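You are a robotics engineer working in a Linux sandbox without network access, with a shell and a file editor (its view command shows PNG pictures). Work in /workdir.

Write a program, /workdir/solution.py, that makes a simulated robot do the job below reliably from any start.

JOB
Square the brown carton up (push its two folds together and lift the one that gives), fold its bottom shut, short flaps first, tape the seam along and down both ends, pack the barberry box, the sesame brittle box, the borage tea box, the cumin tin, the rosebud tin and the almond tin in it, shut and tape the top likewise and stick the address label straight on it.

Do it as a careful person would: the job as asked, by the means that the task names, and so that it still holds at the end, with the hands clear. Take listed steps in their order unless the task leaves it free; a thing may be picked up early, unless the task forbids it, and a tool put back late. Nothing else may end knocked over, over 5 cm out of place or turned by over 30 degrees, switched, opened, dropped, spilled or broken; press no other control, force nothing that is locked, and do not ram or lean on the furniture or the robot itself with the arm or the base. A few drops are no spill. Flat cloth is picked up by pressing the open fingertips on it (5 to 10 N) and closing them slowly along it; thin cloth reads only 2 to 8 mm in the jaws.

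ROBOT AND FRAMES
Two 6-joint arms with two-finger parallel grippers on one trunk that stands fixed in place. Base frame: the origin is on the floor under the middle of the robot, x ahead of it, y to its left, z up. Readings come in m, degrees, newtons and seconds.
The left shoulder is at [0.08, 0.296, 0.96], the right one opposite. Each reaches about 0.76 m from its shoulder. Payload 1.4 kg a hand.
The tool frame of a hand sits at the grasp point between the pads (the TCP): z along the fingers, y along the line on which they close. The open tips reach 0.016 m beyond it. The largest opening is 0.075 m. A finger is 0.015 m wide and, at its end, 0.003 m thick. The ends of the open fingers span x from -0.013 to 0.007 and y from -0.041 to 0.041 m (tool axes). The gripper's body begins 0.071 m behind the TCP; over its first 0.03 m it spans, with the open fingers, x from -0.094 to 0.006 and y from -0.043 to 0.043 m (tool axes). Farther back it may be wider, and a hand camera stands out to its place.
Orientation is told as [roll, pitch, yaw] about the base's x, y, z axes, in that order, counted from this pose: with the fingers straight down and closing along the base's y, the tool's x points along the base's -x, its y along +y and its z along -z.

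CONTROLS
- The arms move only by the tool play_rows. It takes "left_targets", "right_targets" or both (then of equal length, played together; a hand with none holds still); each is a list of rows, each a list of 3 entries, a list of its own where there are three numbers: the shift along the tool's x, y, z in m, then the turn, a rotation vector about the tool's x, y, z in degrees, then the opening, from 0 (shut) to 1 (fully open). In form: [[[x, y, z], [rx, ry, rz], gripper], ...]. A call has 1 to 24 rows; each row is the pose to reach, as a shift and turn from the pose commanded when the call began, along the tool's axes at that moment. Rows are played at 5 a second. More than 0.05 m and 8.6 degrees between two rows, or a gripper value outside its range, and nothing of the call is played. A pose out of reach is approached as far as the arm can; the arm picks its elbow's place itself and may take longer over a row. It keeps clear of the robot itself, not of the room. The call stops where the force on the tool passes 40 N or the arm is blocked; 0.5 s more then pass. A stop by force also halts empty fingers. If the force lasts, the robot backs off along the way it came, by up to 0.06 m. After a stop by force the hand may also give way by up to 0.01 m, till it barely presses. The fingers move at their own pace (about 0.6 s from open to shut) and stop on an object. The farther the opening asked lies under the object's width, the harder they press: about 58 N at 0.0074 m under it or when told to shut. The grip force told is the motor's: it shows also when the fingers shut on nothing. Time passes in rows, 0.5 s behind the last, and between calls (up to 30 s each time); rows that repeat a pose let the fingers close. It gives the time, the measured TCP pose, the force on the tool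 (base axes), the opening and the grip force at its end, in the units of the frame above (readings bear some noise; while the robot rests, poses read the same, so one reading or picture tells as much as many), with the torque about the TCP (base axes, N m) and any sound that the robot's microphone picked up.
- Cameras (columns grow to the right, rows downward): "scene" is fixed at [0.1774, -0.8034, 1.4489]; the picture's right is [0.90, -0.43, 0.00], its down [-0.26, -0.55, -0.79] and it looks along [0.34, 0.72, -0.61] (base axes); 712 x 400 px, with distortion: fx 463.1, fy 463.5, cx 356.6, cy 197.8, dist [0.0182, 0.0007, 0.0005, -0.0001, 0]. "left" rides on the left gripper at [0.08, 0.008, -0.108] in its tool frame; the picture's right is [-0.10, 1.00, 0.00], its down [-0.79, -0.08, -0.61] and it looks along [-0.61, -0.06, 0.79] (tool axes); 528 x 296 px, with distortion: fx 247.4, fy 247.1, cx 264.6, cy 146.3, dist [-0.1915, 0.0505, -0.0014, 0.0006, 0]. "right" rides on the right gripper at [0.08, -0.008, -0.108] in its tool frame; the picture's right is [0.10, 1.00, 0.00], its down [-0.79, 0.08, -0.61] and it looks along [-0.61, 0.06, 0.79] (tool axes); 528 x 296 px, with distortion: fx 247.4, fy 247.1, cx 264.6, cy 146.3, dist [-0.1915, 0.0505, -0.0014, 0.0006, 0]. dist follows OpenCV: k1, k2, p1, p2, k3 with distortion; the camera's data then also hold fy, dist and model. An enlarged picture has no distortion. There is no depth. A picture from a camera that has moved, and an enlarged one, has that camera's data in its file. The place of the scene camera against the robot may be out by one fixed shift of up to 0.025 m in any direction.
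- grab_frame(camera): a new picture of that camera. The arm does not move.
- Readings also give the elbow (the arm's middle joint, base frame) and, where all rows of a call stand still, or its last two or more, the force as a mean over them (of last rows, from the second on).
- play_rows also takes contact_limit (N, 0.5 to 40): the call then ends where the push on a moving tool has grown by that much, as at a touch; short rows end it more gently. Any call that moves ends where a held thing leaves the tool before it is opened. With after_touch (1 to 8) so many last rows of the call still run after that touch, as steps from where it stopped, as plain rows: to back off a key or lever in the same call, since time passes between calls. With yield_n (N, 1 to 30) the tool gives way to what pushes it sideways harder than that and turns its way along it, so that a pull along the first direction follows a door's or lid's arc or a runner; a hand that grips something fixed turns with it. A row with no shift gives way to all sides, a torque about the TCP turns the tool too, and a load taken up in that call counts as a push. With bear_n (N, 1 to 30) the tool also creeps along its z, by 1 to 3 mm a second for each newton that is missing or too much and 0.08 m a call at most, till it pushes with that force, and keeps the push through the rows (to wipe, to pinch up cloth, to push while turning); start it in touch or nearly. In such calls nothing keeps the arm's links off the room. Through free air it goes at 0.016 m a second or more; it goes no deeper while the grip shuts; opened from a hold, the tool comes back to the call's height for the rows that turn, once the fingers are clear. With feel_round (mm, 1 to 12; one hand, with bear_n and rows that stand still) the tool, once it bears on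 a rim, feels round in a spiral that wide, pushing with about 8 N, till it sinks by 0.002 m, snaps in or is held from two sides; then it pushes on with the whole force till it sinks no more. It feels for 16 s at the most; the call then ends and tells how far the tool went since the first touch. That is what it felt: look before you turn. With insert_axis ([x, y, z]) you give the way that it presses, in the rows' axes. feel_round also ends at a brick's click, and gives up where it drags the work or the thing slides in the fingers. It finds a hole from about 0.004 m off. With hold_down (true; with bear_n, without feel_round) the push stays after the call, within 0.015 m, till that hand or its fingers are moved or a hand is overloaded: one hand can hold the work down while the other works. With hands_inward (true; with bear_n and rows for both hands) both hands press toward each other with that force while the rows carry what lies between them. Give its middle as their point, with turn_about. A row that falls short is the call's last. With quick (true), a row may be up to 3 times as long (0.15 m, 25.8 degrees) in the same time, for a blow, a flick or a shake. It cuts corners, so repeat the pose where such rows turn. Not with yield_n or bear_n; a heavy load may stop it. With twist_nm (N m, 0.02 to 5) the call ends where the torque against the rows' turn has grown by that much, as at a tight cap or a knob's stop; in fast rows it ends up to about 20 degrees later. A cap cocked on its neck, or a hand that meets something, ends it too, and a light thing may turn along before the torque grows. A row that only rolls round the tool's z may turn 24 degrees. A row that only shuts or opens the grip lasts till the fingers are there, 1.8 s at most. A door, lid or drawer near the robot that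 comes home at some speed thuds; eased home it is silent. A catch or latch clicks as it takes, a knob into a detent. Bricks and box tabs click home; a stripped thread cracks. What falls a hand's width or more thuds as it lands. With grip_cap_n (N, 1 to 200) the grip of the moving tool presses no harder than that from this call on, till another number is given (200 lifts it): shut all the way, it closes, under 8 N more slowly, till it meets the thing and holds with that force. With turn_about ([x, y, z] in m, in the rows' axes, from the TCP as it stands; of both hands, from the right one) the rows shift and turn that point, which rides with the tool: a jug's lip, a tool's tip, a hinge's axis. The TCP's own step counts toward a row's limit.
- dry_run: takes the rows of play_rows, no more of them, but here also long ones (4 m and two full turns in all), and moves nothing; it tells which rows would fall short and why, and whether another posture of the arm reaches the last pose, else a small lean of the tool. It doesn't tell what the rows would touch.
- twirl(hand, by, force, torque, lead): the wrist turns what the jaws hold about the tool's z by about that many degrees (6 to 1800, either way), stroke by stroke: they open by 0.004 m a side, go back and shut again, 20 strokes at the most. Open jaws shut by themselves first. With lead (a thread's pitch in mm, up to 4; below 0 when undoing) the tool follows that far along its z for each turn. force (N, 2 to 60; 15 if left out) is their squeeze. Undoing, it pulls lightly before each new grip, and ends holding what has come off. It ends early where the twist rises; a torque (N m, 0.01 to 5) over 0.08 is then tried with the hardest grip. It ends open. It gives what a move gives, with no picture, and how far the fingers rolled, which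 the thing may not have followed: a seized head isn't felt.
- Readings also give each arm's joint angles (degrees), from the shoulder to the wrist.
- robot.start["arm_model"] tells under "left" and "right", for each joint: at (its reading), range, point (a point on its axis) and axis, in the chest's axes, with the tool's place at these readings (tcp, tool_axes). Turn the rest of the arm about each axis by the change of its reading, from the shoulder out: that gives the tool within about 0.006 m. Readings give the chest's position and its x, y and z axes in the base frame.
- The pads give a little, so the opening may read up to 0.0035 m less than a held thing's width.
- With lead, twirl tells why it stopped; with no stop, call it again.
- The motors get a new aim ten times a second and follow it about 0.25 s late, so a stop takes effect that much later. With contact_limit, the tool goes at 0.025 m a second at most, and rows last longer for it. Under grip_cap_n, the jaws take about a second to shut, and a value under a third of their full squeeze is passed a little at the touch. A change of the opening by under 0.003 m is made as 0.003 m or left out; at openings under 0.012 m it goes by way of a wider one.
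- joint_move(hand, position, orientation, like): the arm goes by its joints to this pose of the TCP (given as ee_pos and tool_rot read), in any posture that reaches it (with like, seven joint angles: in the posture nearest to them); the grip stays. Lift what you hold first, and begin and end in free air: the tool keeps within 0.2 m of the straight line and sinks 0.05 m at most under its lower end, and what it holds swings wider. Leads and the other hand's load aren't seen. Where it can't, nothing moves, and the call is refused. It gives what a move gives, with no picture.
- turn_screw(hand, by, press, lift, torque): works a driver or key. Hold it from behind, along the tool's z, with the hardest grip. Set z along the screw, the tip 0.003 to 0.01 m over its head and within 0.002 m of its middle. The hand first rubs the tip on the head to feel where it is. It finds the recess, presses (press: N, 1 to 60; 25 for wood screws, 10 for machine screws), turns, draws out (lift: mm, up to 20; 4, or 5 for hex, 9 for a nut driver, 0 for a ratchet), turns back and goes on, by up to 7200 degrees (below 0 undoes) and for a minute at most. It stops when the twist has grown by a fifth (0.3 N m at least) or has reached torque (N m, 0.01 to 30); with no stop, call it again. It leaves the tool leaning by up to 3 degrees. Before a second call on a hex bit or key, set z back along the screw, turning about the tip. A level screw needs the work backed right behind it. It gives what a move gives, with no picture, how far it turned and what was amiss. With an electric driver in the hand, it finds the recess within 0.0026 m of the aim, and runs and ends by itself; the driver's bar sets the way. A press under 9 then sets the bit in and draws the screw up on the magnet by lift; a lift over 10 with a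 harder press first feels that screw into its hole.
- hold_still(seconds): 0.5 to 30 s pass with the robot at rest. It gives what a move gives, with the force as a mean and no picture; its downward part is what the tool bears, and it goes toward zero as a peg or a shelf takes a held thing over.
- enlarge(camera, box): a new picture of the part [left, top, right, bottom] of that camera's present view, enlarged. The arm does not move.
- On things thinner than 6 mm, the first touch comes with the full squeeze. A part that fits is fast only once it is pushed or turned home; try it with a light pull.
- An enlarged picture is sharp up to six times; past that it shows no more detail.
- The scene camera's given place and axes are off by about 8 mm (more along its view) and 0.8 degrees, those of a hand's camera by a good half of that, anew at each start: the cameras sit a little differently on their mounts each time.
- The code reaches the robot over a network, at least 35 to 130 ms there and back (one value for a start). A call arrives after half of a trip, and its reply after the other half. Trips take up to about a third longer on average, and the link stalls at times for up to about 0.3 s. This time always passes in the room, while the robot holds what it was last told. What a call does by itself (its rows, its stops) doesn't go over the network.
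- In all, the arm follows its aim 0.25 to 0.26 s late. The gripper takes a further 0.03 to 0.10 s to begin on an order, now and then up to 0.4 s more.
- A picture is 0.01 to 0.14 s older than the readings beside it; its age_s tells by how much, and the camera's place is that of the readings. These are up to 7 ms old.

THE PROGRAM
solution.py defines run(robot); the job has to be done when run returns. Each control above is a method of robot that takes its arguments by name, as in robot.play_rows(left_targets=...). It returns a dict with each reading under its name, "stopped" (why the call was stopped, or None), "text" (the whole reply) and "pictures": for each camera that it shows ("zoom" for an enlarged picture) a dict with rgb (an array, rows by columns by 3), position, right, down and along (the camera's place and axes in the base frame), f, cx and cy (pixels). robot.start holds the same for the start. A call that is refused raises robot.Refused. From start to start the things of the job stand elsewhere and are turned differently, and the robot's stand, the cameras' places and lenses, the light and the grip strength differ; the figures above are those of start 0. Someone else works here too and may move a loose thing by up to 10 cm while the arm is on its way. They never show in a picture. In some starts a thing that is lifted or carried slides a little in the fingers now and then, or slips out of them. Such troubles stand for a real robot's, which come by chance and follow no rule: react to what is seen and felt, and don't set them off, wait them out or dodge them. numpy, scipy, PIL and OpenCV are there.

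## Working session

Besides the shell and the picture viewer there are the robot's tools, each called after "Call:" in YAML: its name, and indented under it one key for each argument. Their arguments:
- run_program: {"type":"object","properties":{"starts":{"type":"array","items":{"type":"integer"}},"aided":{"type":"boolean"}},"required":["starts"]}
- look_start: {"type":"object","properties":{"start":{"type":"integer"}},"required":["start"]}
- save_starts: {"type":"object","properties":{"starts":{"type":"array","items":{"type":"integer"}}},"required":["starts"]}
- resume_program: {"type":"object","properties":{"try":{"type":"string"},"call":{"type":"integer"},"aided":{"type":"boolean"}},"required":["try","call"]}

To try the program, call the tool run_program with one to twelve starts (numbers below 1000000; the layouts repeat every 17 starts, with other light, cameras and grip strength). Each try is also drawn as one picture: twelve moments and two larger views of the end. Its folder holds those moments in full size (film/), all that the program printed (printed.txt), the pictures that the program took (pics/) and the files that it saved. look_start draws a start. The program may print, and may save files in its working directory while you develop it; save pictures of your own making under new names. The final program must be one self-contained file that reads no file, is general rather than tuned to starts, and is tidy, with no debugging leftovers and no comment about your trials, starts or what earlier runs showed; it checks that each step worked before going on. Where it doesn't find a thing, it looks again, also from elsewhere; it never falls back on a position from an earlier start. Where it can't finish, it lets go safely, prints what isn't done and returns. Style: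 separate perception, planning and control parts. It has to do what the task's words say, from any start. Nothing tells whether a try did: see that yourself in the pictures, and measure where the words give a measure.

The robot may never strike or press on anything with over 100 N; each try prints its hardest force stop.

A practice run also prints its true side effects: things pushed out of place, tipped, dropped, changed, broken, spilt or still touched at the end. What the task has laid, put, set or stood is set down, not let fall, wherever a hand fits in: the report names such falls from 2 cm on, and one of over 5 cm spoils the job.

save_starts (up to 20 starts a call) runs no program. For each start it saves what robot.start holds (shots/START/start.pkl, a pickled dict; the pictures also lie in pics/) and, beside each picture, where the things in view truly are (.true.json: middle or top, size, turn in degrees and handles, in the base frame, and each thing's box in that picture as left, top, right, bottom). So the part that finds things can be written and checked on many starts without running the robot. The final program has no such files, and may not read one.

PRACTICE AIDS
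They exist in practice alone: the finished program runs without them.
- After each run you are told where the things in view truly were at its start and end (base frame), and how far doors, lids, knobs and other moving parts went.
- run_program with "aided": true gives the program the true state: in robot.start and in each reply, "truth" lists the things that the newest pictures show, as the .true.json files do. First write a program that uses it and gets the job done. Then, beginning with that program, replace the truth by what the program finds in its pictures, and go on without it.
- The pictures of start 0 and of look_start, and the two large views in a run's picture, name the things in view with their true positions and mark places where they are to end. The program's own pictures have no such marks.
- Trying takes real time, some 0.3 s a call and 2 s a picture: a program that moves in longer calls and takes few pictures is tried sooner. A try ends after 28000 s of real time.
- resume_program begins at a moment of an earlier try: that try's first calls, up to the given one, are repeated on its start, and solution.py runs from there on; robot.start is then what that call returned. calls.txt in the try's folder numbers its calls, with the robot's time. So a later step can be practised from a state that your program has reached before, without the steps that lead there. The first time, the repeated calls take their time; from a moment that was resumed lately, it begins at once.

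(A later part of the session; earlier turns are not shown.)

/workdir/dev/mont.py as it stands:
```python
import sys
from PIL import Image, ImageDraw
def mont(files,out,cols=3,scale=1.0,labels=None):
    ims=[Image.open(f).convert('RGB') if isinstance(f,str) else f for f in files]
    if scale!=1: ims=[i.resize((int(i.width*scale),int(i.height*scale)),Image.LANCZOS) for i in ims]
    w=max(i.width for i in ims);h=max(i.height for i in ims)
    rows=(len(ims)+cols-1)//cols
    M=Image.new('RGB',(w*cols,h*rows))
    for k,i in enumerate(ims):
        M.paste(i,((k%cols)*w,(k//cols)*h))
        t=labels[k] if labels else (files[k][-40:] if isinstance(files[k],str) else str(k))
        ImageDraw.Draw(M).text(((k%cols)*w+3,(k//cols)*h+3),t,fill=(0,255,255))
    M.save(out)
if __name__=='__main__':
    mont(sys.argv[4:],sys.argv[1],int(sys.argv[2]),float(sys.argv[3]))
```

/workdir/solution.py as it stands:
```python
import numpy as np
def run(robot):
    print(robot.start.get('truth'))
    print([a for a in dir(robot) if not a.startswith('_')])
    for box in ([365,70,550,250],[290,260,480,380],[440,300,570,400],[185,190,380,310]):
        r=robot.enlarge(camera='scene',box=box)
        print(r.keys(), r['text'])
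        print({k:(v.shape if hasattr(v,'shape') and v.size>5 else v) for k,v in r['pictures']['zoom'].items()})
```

Call:
run_program:
  starts: [13]
  aided: true

```text
start 13: the program ran to its end; ended at 0 s after 4 calls; force stops 0; side effects: none; picture: runs/002_start13/film.png
truly, at the start (base frame, m): brown carton middle [0.398, 0.084, 0.742], turned -90.0 degrees; barberry box middle [0.627, 0.404, 0.758], turned -34.0 degrees; brown carton inside top [0.353, 0.084, 0.818], turned -90.0 degrees; sesame brittle box middle [0.387, 0.292, 0.755], turned 38.0 degrees; borage tea box middle [0.587, 0.266, 0.76], turned -62.0 degrees; cumin tin middle [0.424, 0.397, 0.759], turned -56.0 degrees; rosebud tin middle [0.282, 0.316, 0.76], turned 137.0 degrees; almond tin middle [0.305, 0.409, 0.76], turned -60.0 degrees; address label middle [0.558, -0.449, 0.815], turned -81.0 degrees; brown carton back bottom flap middle [0.308, -0.065, 0.751], turned to 0.0 degrees (shut 90.0, open 0.0); brown carton right bottom flap middle [0.311, -0.1, 0.744], turned to -0.0 degrees (shut 90.0, open 0.0); brown carton front bottom flap middle [0.309, 0.085, 0.742], turned to 0.0 degrees (shut 90.0, open 0.0); brown carton left bottom flap middle [0.313, 0.12, 0.748], turned to 0.0 degrees (shut 90.0, open 0.0); brown carton back wall middle [0.397, -0.066, 0.751], turned to 178.0 degrees (shut 90.0, open 0.0); brown carton right wall middle [0.396, -0.101, 0.744], turned to 2.0 degrees (shut 90.0, open 0.0); brown carton left wall middle [0.398, 0.119, 0.748], turned to 2.0 degrees (shut 90.0, open 0.0)
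truly, at the end (base frame, m): brown carton middle [0.398, 0.084, 0.742], turned -90.0 degrees; barberry box middle [0.627, 0.404, 0.758], turned -34.0 degrees; brown carton inside top [0.353, 0.084, 0.818], turned -90.0 degrees; sesame brittle box middle [0.387, 0.292, 0.755], turned 38.0 degrees; borage tea box middle [0.587, 0.266, 0.76], turned -62.0 degrees; cumin tin middle [0.424, 0.397, 0.759], turned -56.0 degrees; rosebud tin middle [0.282, 0.316, 0.76], turned 137.0 degrees; almond tin middle [0.305, 0.409, 0.76], turned -60.0 degrees; address label middle [0.558, -0.449, 0.815], turned -81.0 degrees; brown carton back bottom flap middle [0.308, -0.065, 0.751], turned to 0.0 degrees (shut 90.0, open 0.0); brown carton right bottom flap middle [0.311, -0.1, 0.744], turned to -0.0 degrees (shut 90.0, open 0.0); brown carton front bottom flap middle [0.309, 0.085, 0.742], turned to 0.0 degrees (shut 90.0, open 0.0); brown carton left bottom flap middle [0.313, 0.12, 0.748], turned to 0.0 degrees (shut 90.0, open 0.0); brown carton back wall middle [0.397, -0.066, 0.751], turned to 178.0 degrees (shut 90.0, open 0.0); brown carton right wall middle [0.396, -0.101, 0.744], turned to 2.0 degrees (shut 90.0, open 0.0); brown carton left wall middle [0.398, 0.119, 0.748], turned to 2.0 degrees (shut 90.0, open 0.0)
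truly, parts that move: brown carton back bottom flap turns from 90 (shut) to 0 (open) degrees: 0 at the start, 0 to 0 on the way, 0 at the end; brown carton right bottom flap turns from 90 (shut) to 0 (open) degrees: -0 at the start, -0 to -0 on the way, -0 at the end; brown carton front bottom flap turns from 90 (shut) to 0 (open) degrees: 0 at the start, 0 to 0 on the way, 0 at the end; brown carton left bottom flap turns from 90 (shut) to 0 (open) degrees: 0 at the start, 0 to 0 on the way, 0 at the end; brown carton back wall turns from 90 (shut) to 0 (open) degrees: 178 at the start, 178 to 178 on the way, 178 at the end; brown carton right wall turns from 90 (shut) to 0 (open) degrees: 2 at the start, 2 to 2 on the way, 2 at the end; brown carton left wall turns from 90 (shut) to 0 (open) degrees: 2 at the start, 2 to 2 on the way, 2 at the end
 [0.347, 0.084, 0.742], 'now': 0.0, 'shut_open': [90.0, 0.0]}, {'name': 'brown carton left bottom flap', 'centre': [0.313, 0.12, 0.748], 'handles': [[0.283, 0.096, 0.749]], 'moves': 'turns', 'axis': [-0.01, -1.0, 0.03], 'pivot': [0.351, 0.12, 0.748], 'now': 0.0, 'shut_open': [90.0, 0.0]}, {'name': 'brown carton back wall', 'centre': [0.397, -0.066, 0.751], 'moves': 'turns', 'axis': [-1.0, 0.01, 0.0], 'pivot': [0.396, -0.176, 0.749], 'now': 178.0, 'shut_open': [90.0, 0.0]}, {'name': 'brown carton right wall', 'centre': [0.396, -0.101, 0.744], 'moves': 'turns', 'axis': [-1.0, 0.01, 0.0], 'pivot': [0.397, -0.026, 0.743], 'now': 2.0, 'shut_open': [90.0, 0.0]}, {'name': 'brown carton left wall', 'centre': [0.398, 0.119, 0.748], 'moves': 'turns', 'axis': [-1.0, 0.01, 0.0], 'pivot': [0.397, 0.044, 0.749], 'now': 2.0, 'shut_open': [90.0, 0.0]}]
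['Refused', 'start']
dict_keys(['stopped', 'text', '2.21 times; it has an f, cx and cy of its own', 'truth', 'pictures']) 2.21 times; it has an f, cx and cy of its own
{'position': array([ 0.0925, -0.8158,  1.4074]), 'right': array([ 0.8604, -0.5096,  0.    ]), 'down': array([-0.2646, -0.4468, -0.8546]), 'along': array([ 0.4355,  0.7353, -0.5193]), 'f': 1158.5, 'cx': 133.2, 'cy': 282.3, 'age_s': 0.109, 'rgb': (398, 712, 3)}
dict_keys(['stopped', 'text', '3.33 times; it has an f, cx and cy of its own', 'truth', 'pictures']) 3.33 times; it has an f, cx and cy of its own
{'position': array([ 0.0925, -0.8158,  1.4074]), 'right': array([ 0.8604, -0.5096,  0.    ]), 'down': array([-0.2646, -0.4468, -0.8546]), 'along': array([ 0.4355,  0.7353, -0.5193]), 'f': 1742.2, 'cx': 261.4, 'cy': -206.4, 'age_s': 0.109, 'rgb': (398, 712, 3)}
dict_keys(['stopped', 'text', '3.99 times; it has an f, cx and cy of its own', 'truth', 'pictures']) 3.99 times; it has an f, cx and cy of its own
{'position': array([ 0.0925, -0.8158,  1.4074]), 'right': array([ 0.8604, -0.5096,  0.    ]), 'down': array([-0.2646, -0.4468, -0.8546]), 'along': array([ 0.4355,  0.7353, -0.5193]), 'f': 2090.3, 'cx': -234.5, 'cy': -406.0, 'age_s': 0.109, 'rgb': (398, 712, 3)}
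dict_keys(['stopped', 'text', '3.32 times; it has an f, cx and cy of its own', 'truth', 'pictures']) 3.32 times; it has an f, cx and cy of its own
{'position': array([ 0.0925, -0.8158,  1.4074]), 'right': array([ 0.8604, -0.5096,  0.    ]), 'down': array([-0.2646, -0.4468, -0.8546]), 'along': array([ 0.4355,  0.7353, -0.5193]), 'f': 1738.5, 'cx': 601.4, 'cy': 25.7, 'age_s': 0.109, 'rgb': (398, 712, 3)}
```

```bash
cd /workdir; ls -R runs/002_start13 | head -40; cat runs/002_start13/calls.txt; python3 dev/mont.py view/a.png 2 1.3 runs/002_start13/pics/00[1-4]_zoom.png
```

```text
runs/002_start13:
calls.txt
film
film.png
pics
printed.txt
solution.py

runs/002_start13/film:
00_0s.png
01_0s.png
02_0s.png
03_0s.png
04_0s.png
05_0s.png
06_0s.png
07_0s.png
08_0s.png
09_0s.png
10_0s.png
11_0s.png

runs/002_start13/pics:
000_left.json
000_left.png
000_right.json
000_right.png
000_scene.json
000_scene.png
001_zoom.json
001_zoom.png
002_zoom.json
002_zoom.png
003_zoom.json
003_zoom.png
004_zoom.json
004_zoom.png
1 0.1 s enlarge
2 0.2 s enlarge
3 0.3 s enlarge
4 0.4 s enlarge
```

View /workdir/view/a.png

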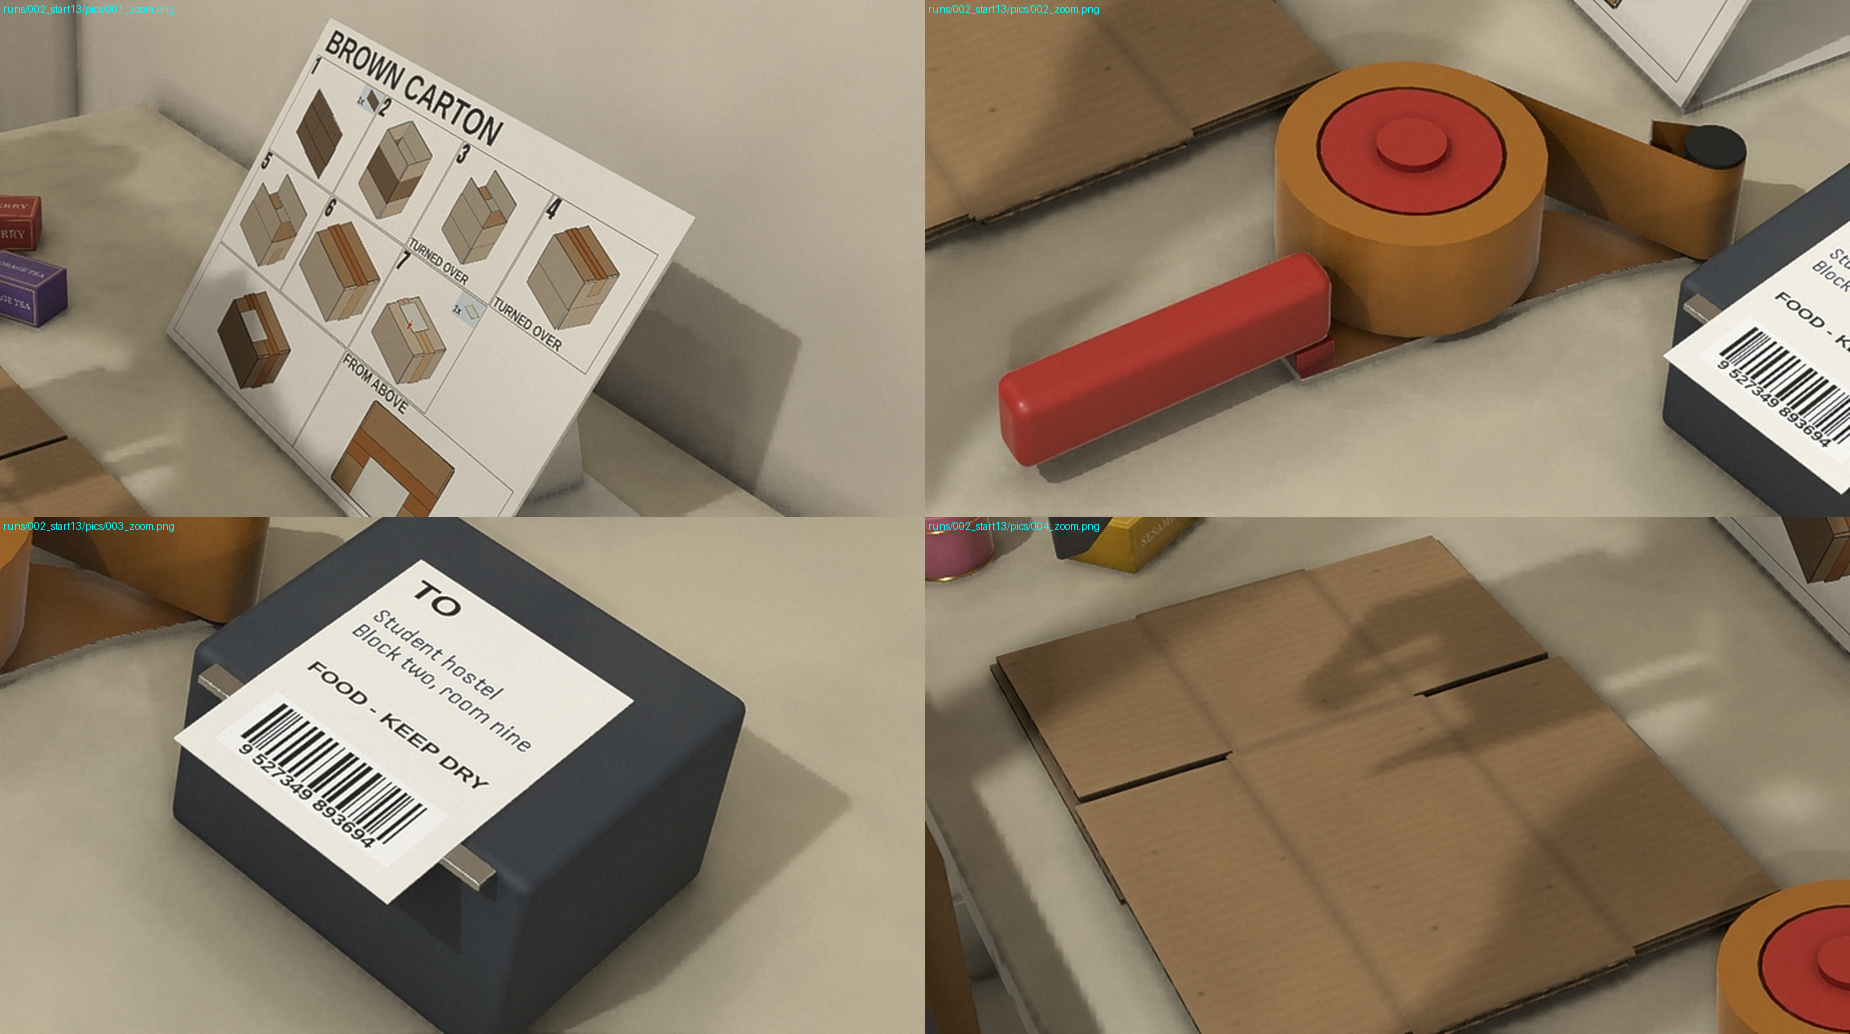

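```bash
cd /workdir; cat > dev/base0.py <<'E'
import time, math, pickle
import numpy as np
from scipy.spatial.transform import Rotation as Rot
R0=np.diag([-1.0,1.0,-1.0])
def rpy(r,p,y): return Rot.from_euler('xyz',[r,p,y],degrees=True).as_matrix()@R0
class Arms:
    def __init__(s,robot):
        s.robot=robot; s.last=robot.start
        s.cmd={h:s.meas(h) for h in('left','right')}
        s.grip={h:min(1.0,s.last[h+'_grip_width']/0.075) for h in('left','right')}
    def meas(s,h): return np.array(s.last[h+'_ee_pos']),rpy(*s.last[h+'_tool_rot'])
    def move(s,h,p,R=None,g=None,step=0.04,**kw):
        p0,Ra=s.cmd[h]; R=Ra if R is None else R; g=s.grip[h] if g is None else g
        d=Ra.T@(np.array(p)-p0); w=Rot.from_matrix(Ra.T@R).as_rotvec(degrees=True)
        n=int(max(1,math.ceil(np.linalg.norm(d)/step),math.ceil(np.linalg.norm(w)/8)))
        rows=[[list(d*k/n),list(w*k/n),g] for k in range(1,n+1)]
        t=time.time()
        r=s.robot.play_rows(**{h+'_targets':rows},**kw)
        s.cmd[h]=(np.array(p,float),R); s.grip[h]=g; s.last=r
        print('move',h,np.round(p,4),'->',r[h+'_ee_pos'],r[h+'_tool_rot'],r['stopped'],'clock',r['clock'],'real %.1f'%(time.time()-t))
        return r
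E
cat dev/base0.py > solution.py; cat >> solution.py <<'E'
def run(robot):
    A=Arms(robot)
    r=A.move('right',[0.35,-0.25,0.98],rpy(0,0,0))
    print(r['text']); print(r.keys()); print(r['pictures'].keys())
    r=A.move('right',[0.47,-0.25,0.92],rpy(0,25,0))
    t=time.time(); r=robot.grab_frame(camera='right'); print(r['text'],r.keys(),time.time()-t)
    robot.enlarge(camera='right',box=[164,0,364,150])
    r=A.move('right',[0.56,-0.27,0.86],rpy(0,30,0))
    robot.grab_frame(camera='right')
    robot.enlarge(camera='right',box=[164,20,364,170])
    r=A.move('left',[0.5,0.1,0.98],rpy(0,-25,-10))
    robot.grab_frame(camera='left')
    robot.enlarge(camera='left',box=[130,0,400,160])
    robot.enlarge(camera='scene',box=[480,90,620,170])
    robot.enlarge(camera='scene',box=[460,150,600,230])
    robot.enlarge(camera='scene',box=[280,0,460,100])
E
```

```text
(no output)
```

Call:
run_program:
  starts: [12]

```text
start 12: the program ran to its end; ended at 8 s after 13 calls; force stops 0; side effects: none; picture: runs/003_start12/film.png
truly, at the start (base frame, m): brown carton middle [0.505, 0.125, 0.742], turned -90.0 degrees; barberry box middle [0.381, 0.286, 0.758], turned -171.0 degrees; brown carton inside top [0.46, 0.125, 0.818], turned -90.0 degrees; sesame brittle box middle [0.723, 0.37, 0.755], turned 120.0 degrees; borage tea box middle [0.692, 0.161, 0.76], turned -44.0 degrees; cumin tin middle [0.59, 0.45, 0.759], turned 136.0 degrees; rosebud tin middle [0.519, 0.317, 0.76], turned 61.0 degrees; almond tin middle [0.685, 0.52, 0.76], turned 73.0 degrees; address label middle [0.56, -0.39, 0.815], turned -90.0 degrees; brown carton back bottom flap middle [0.416, -0.025, 0.751], turned to 0.0 degrees (shut 90.0, open 0.0); brown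 carton front bottom flap middle [0.416, 0.125, 0.742], turned to 0.0 degrees (shut 90.0, open 0.0); brown carton back wall middle [0.505, -0.025, 0.751], turned to 178.0 degrees (shut 90.0, open 0.0); brown carton left bottom flap middle [0.42, 0.16, 0.748], turned to 0.0 degrees (shut 90.0, open 0.0); brown carton left wall middle [0.505, 0.16, 0.748], turned to 2.0 degrees (shut 90.0, open 0.0); brown carton back top flap middle [0.594, -0.025, 0.751], turned to 0.0 degrees (shut 90.0, open 0.0); red tape gun middle [0.518, -0.236, 0.769], turned 2.0 degrees
truly, at the end (base frame, m): barberry box middle [0.381, 0.286, 0.758], turned -171.0 degrees; sesame brittle box middle [0.723, 0.37, 0.755], turned 120.0 degrees; borage tea box middle [0.692, 0.161, 0.76], turned -44.0 degrees; cumin tin middle [0.59, 0.45, 0.759], turned 136.0 degrees; rosebud tin middle [0.519, 0.317, 0.76], turned 61.0 degrees; almond tin middle [0.685, 0.52, 0.76], turned 73.0 degrees; address label middle [0.56, -0.39, 0.815], turned -90.0 degrees; red tape gun middle [0.518, -0.236, 0.769], turned 2.0 degrees; brown carton left wall middle [0.505, 0.16, 0.748], turned to 2.0 degrees (shut 90.0, open 0.0); brown carton left bottom flap middle [0.42, 0.16, 0.748], turned to 0.0 degrees (shut 90.0, open 0.0); brown carton front bottom flap middle [0.416, 0.125, 0.742], turned to 0.0 degrees (shut 90.0, open 0.0); brown carton left top flap middle [0.59, 0.16, 0.748], turned to 0.0 degrees (shut 90.0, open 0.0); brown carton front top flap middle [0.594, 0.125, 0.742], turned to 0.0 degrees (shut 90.0, open 0.0); brown carton back wall middle [0.505, -0.025, 0.751], turned to 178.0 degrees (shut 90.0, open 0.0); brown carton back bottom flap middle [0.416, -0.025, 0.751], turned to 0.0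 degrees (shut 90.0, open 0.0); brown carton back top flap middle [0.594, -0.025, 0.751], turned to 0.0 degrees (shut 90.0, open 0.0)
truly, parts that move: brown carton back bottom flap turns from 90 (shut) to 0 (open) degrees: 0 at the start, 0 to 0 on the way, 0 at the end; brown carton front bottom flap turns from 90 (shut) to 0 (open) degrees: 0 at the start, 0 to 0 on the way, 0 at the end; brown carton back wall turns from 90 (shut) to 0 (open) degrees: 178 at the start, 178 to 178 on the way, 178 at the end; brown carton left bottom flap turns from 90 (shut) to 0 (open) degrees: 0 at the start, 0 to 0 on the way, 0 at the end; brown carton left wall turns from 90 (shut) to 0 (open) degrees: 2 at the start, 2 to 2 on the way, 2 at the end; brown carton back top flap turns from 90 (shut) to 0 (open) degrees: 0 at the start, 0 to 0 on the way, 0 at the end; brown carton right bottom flap turns from 90 (shut) to 0 (open) degrees: -0 at the start, -0 to -0 on the way, -0 at the end; brown carton right wall turns from 90 (shut) to 0 (open) degrees: 2 at the start, 2 to 2 on the way, 2 at the end
move right [ 0.35 -0.25  0.98] -> [0.3497, -0.2534, 0.9828] [-0.1, -0.7, -0.1] None clock 1.8 real 1.2
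clock: 1.8
left_ee_pos: [0.2376, 0.6013, 0.9567]
left_tool_rot: [0.9, 0.2, 0.1]
left_ft_force: [0.3, 0.3, 0.4]
left_wrist_torque: [0.0, -0.02, 0.02]
left_grip_width: 0.0751
left_grip_force: 0.1
left_joint angles: [-53.4, 22.1, 0.0, 83.4, 73.9, 90.7, -53.3]
left_elbow: [0.131, 0.396, 1.2051]
right_ee_pos: [0.3497, -0.2534, 0.9828]
right_tool_rot: [-0.1, -0.7, -0.1]
right_ft_force: [-2.7, -0.7, -1.6]
right_wrist_torque: [0.02, -0.1, -0.04]
right_grip_width: 0.0751
right_grip_force: 0.1
right_joint angles: [8.0, 13.6, 0.0, 88.6, 77.1, 90.2, 8.1]
right_elbow: [0.1412, -0.2891, 1.2171]
right joints allow a turn about the tool's z of: [110.0, -130.0]
chest position: [0.0, -0.0001, 0.9601]
chest axes: [[1.0, 0.0, 0.0], [0.0, 1.0, 0.0], [0.0, 0.0, 1.0]]
dict_keys(['stopped', 'text', 'clock', 'left_ee_pos', 'left_tool_rot', 'left_ft_force', 'left_wrist_torque', 'left_grip_width', 'left_grip_force', 'left_joint angles', 'left_elbow', 'right_ee_pos', 'right_tool_rot', 'right_ft_force', 'right_wrist_torque', 'right_grip_width', 'right_grip_force', 'right_joint angles', 'right_elbow', "right joints allow a turn about the tool's z of", 'chest position', 'chest axes', 'pictures'])
dict_keys([])
move right [ 0.47 -0.25  0.92] -> [0.3941, -0.2513, 0.9588] [-0.2, 9.4, -0.1] None clock 2.7 real 0.7
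taken dict_keys(['stopped', 'text', 'taken', 'pictures']) 0.39018940925598145
move right [ 0.56 -0.27  0.86] -> [0.3981, -0.2522, 0.9558] [-0.2, 9.4, -0.2] None clock 3.6 real 0.5
move left [0.5  0.1  0.98] -> [0.4975, 0.1009, 0.982] [-0.4, -25.2, -9.9] None clock 7.4 real 2.3
```

```bash
cd /workdir; ls runs/003_start12/pics; python3 dev/mont.py view/a.png 3 0.9 $(ls runs/003_start12/pics/*zoom.png) $(ls runs/003_start12/pics/0*_right.png | tail -2) $(ls runs/003_start12/pics/0*_left.png | tail -1)
```

```text
000_left.json
000_left.png
000_right.json
000_right.png
000_scene.json
000_scene.png
003_right.json
003_right.png
004_zoom.json
004_zoom.png
006_right.json
006_right.png
007_zoom.json
007_zoom.png
010_left.json
010_left.png
011_zoom.json
011_zoom.png
012_zoom.json
012_zoom.png
013_zoom.json
013_zoom.png
014_zoom.json
014_zoom.png
```

View /workdir/view/a.png

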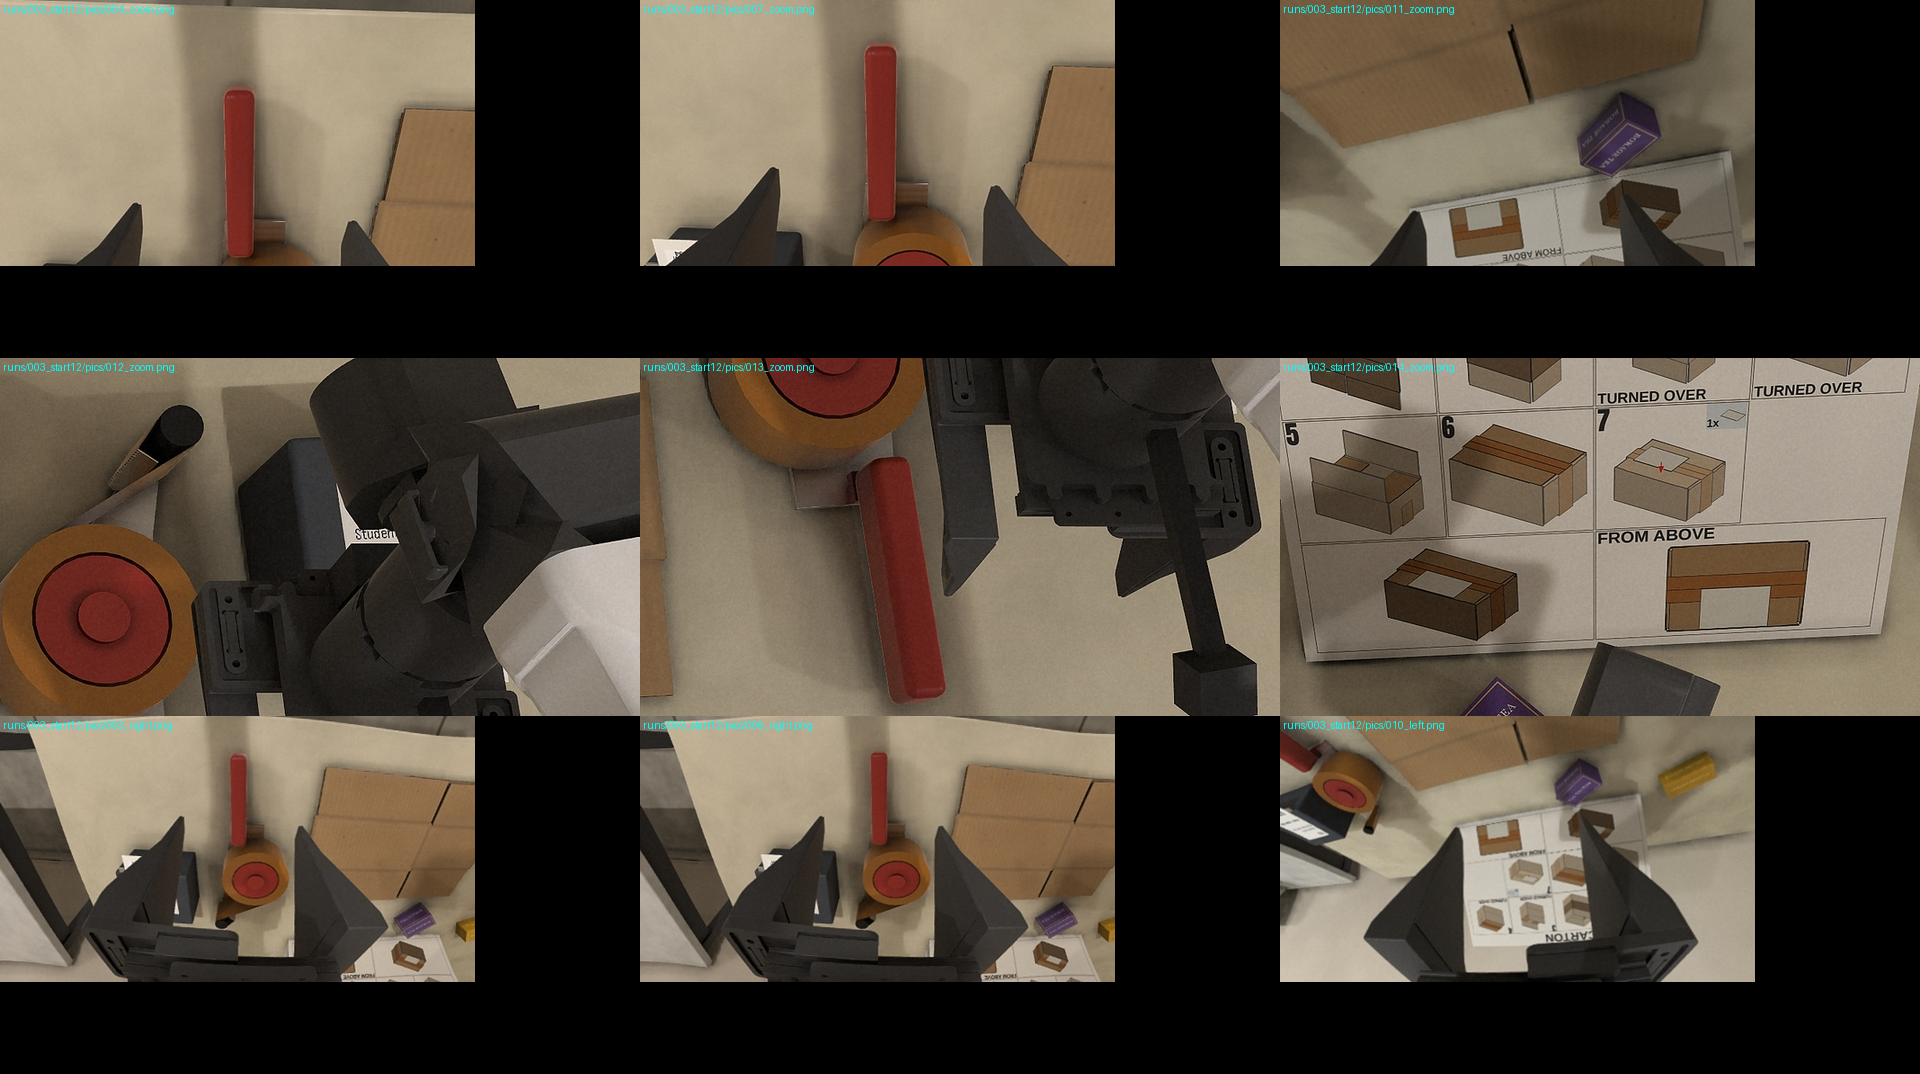

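```bash
cd /workdir
python3 - <<'E'
from PIL import Image
a=Image.open('runs/003_start12/pics/012_zoom.png').crop((0,20,300,398)).resize((750,945),Image.LANCZOS)
b=Image.open('runs/003_start12/pics/014_zoom.png').resize((1068,597),Image.LANCZOS)
M=Image.new('RGB',(1818,945)); M.paste(a,(0,0)); M.paste(b,(750,0)); M.save('view/a.png')
E
```

```text
(no output)
```

View /workdir/view/a.png

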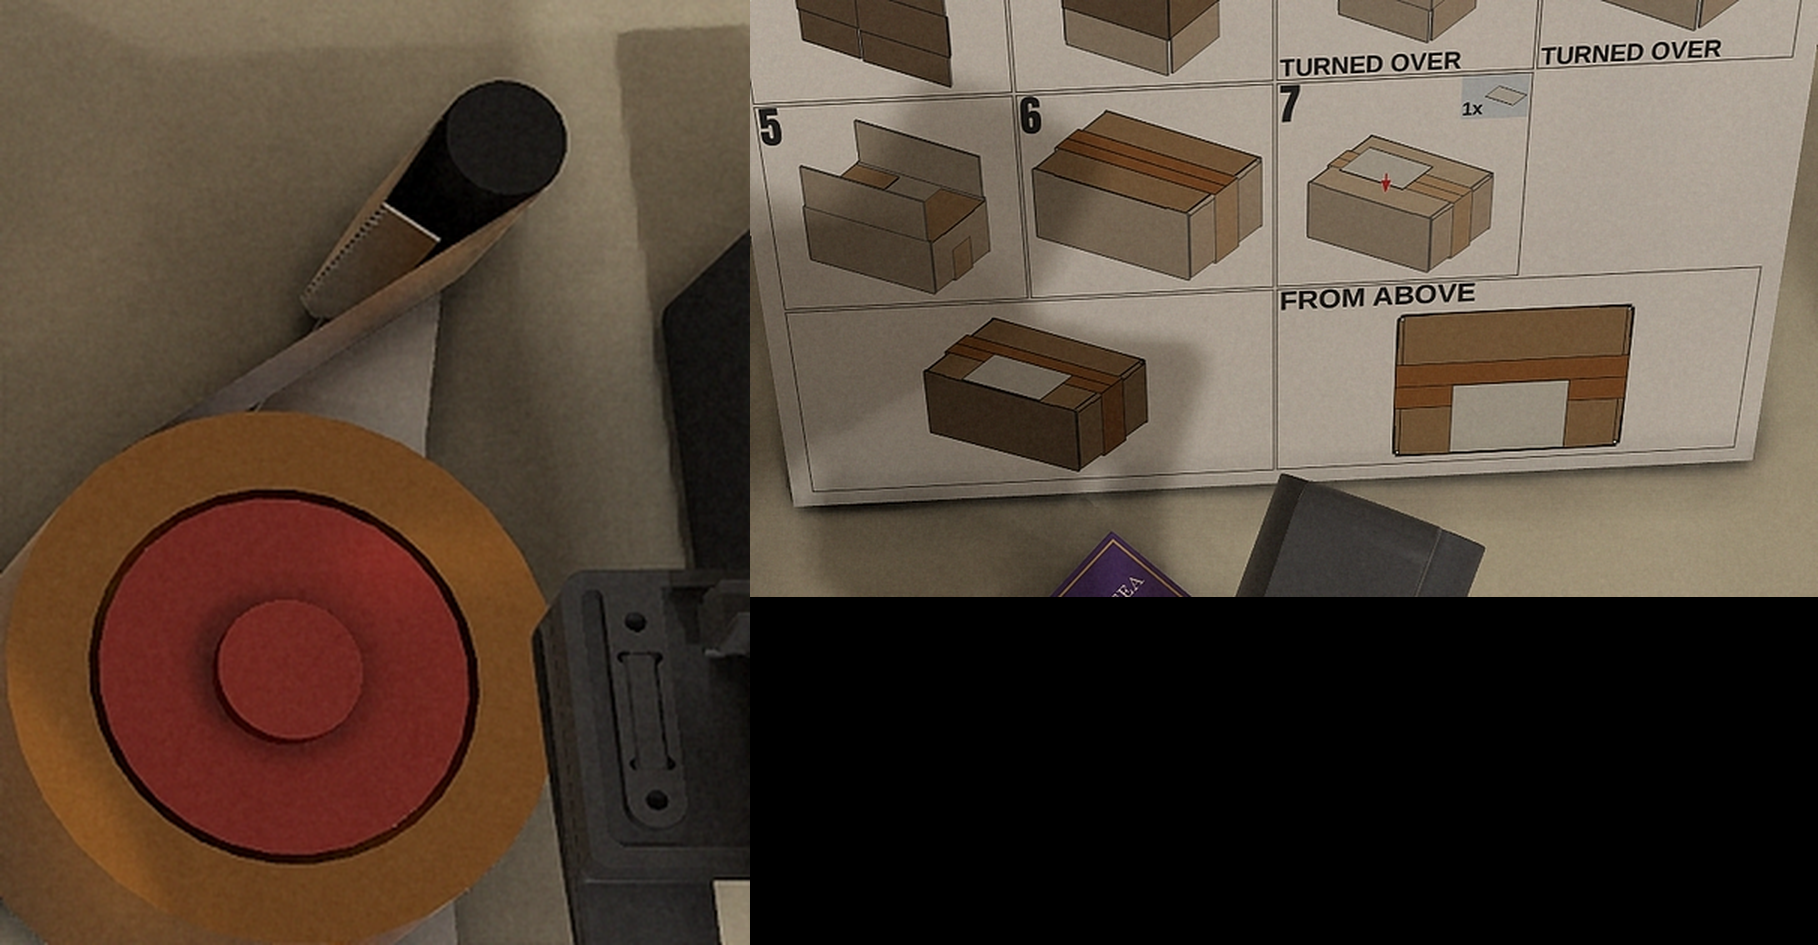

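```bash
cd /workdir
cat > dev/top.py <<'E'
import pickle, numpy as np, cv2, sys
sys.path.insert(0,'dev')
from mont import mont
from PIL import Image
def proj(p,X):
    d=X-p['position']; x=d@p['right']/(d@p['along']); y=d@p['down']/(d@p['along'])
    if 'dist' in p:
        k1,k2,p1,p2,k3=p['dist']; r=x*x+y*y; s=1+k1*r+k2*r*r
        x,y=x*s+2*p1*x*y+p2*(r+2*x*x),y*s+p1*(r+2*y*y)+2*p2*x*y
    return x*p['f']+p['cx'],y*p.get('fy',p['f'])+p['cy']
ims=[]
for i in range(17):
    p=pickle.load(open(f'shots/{i}/start.pkl','rb'))['pictures']['scene']
    s=0.003
    xs=np.arange(1.0,0.1,-s); ys=np.arange(0.75,-0.69,-s)
    X=np.stack(np.broadcast_arrays(xs[:,None],ys[None,:],0.75),-1)
    u,v=proj(p,X); im=cv2.remap(p['rgb'],u.astype('f4'),v.astype('f4'),cv2.INTER_LINEAR)
    im=np.clip(im*1.3,0,255).astype('u1')
    for x in np.arange(0.2,1.0,0.2):
        for y in np.arange(-0.6,0.7,0.2): cv2.drawMarker(im,(int((0.75-y)/s),int((1-x)/s)),(0,255,255) if abs(y)>.01 else (255,0,255),cv2.MARKER_CROSS,5)
    ims.append(Image.fromarray(im))
mont(ims,'view/a.png',4,1)
E
python3 dev/top.py
```

```text
(no output)
```

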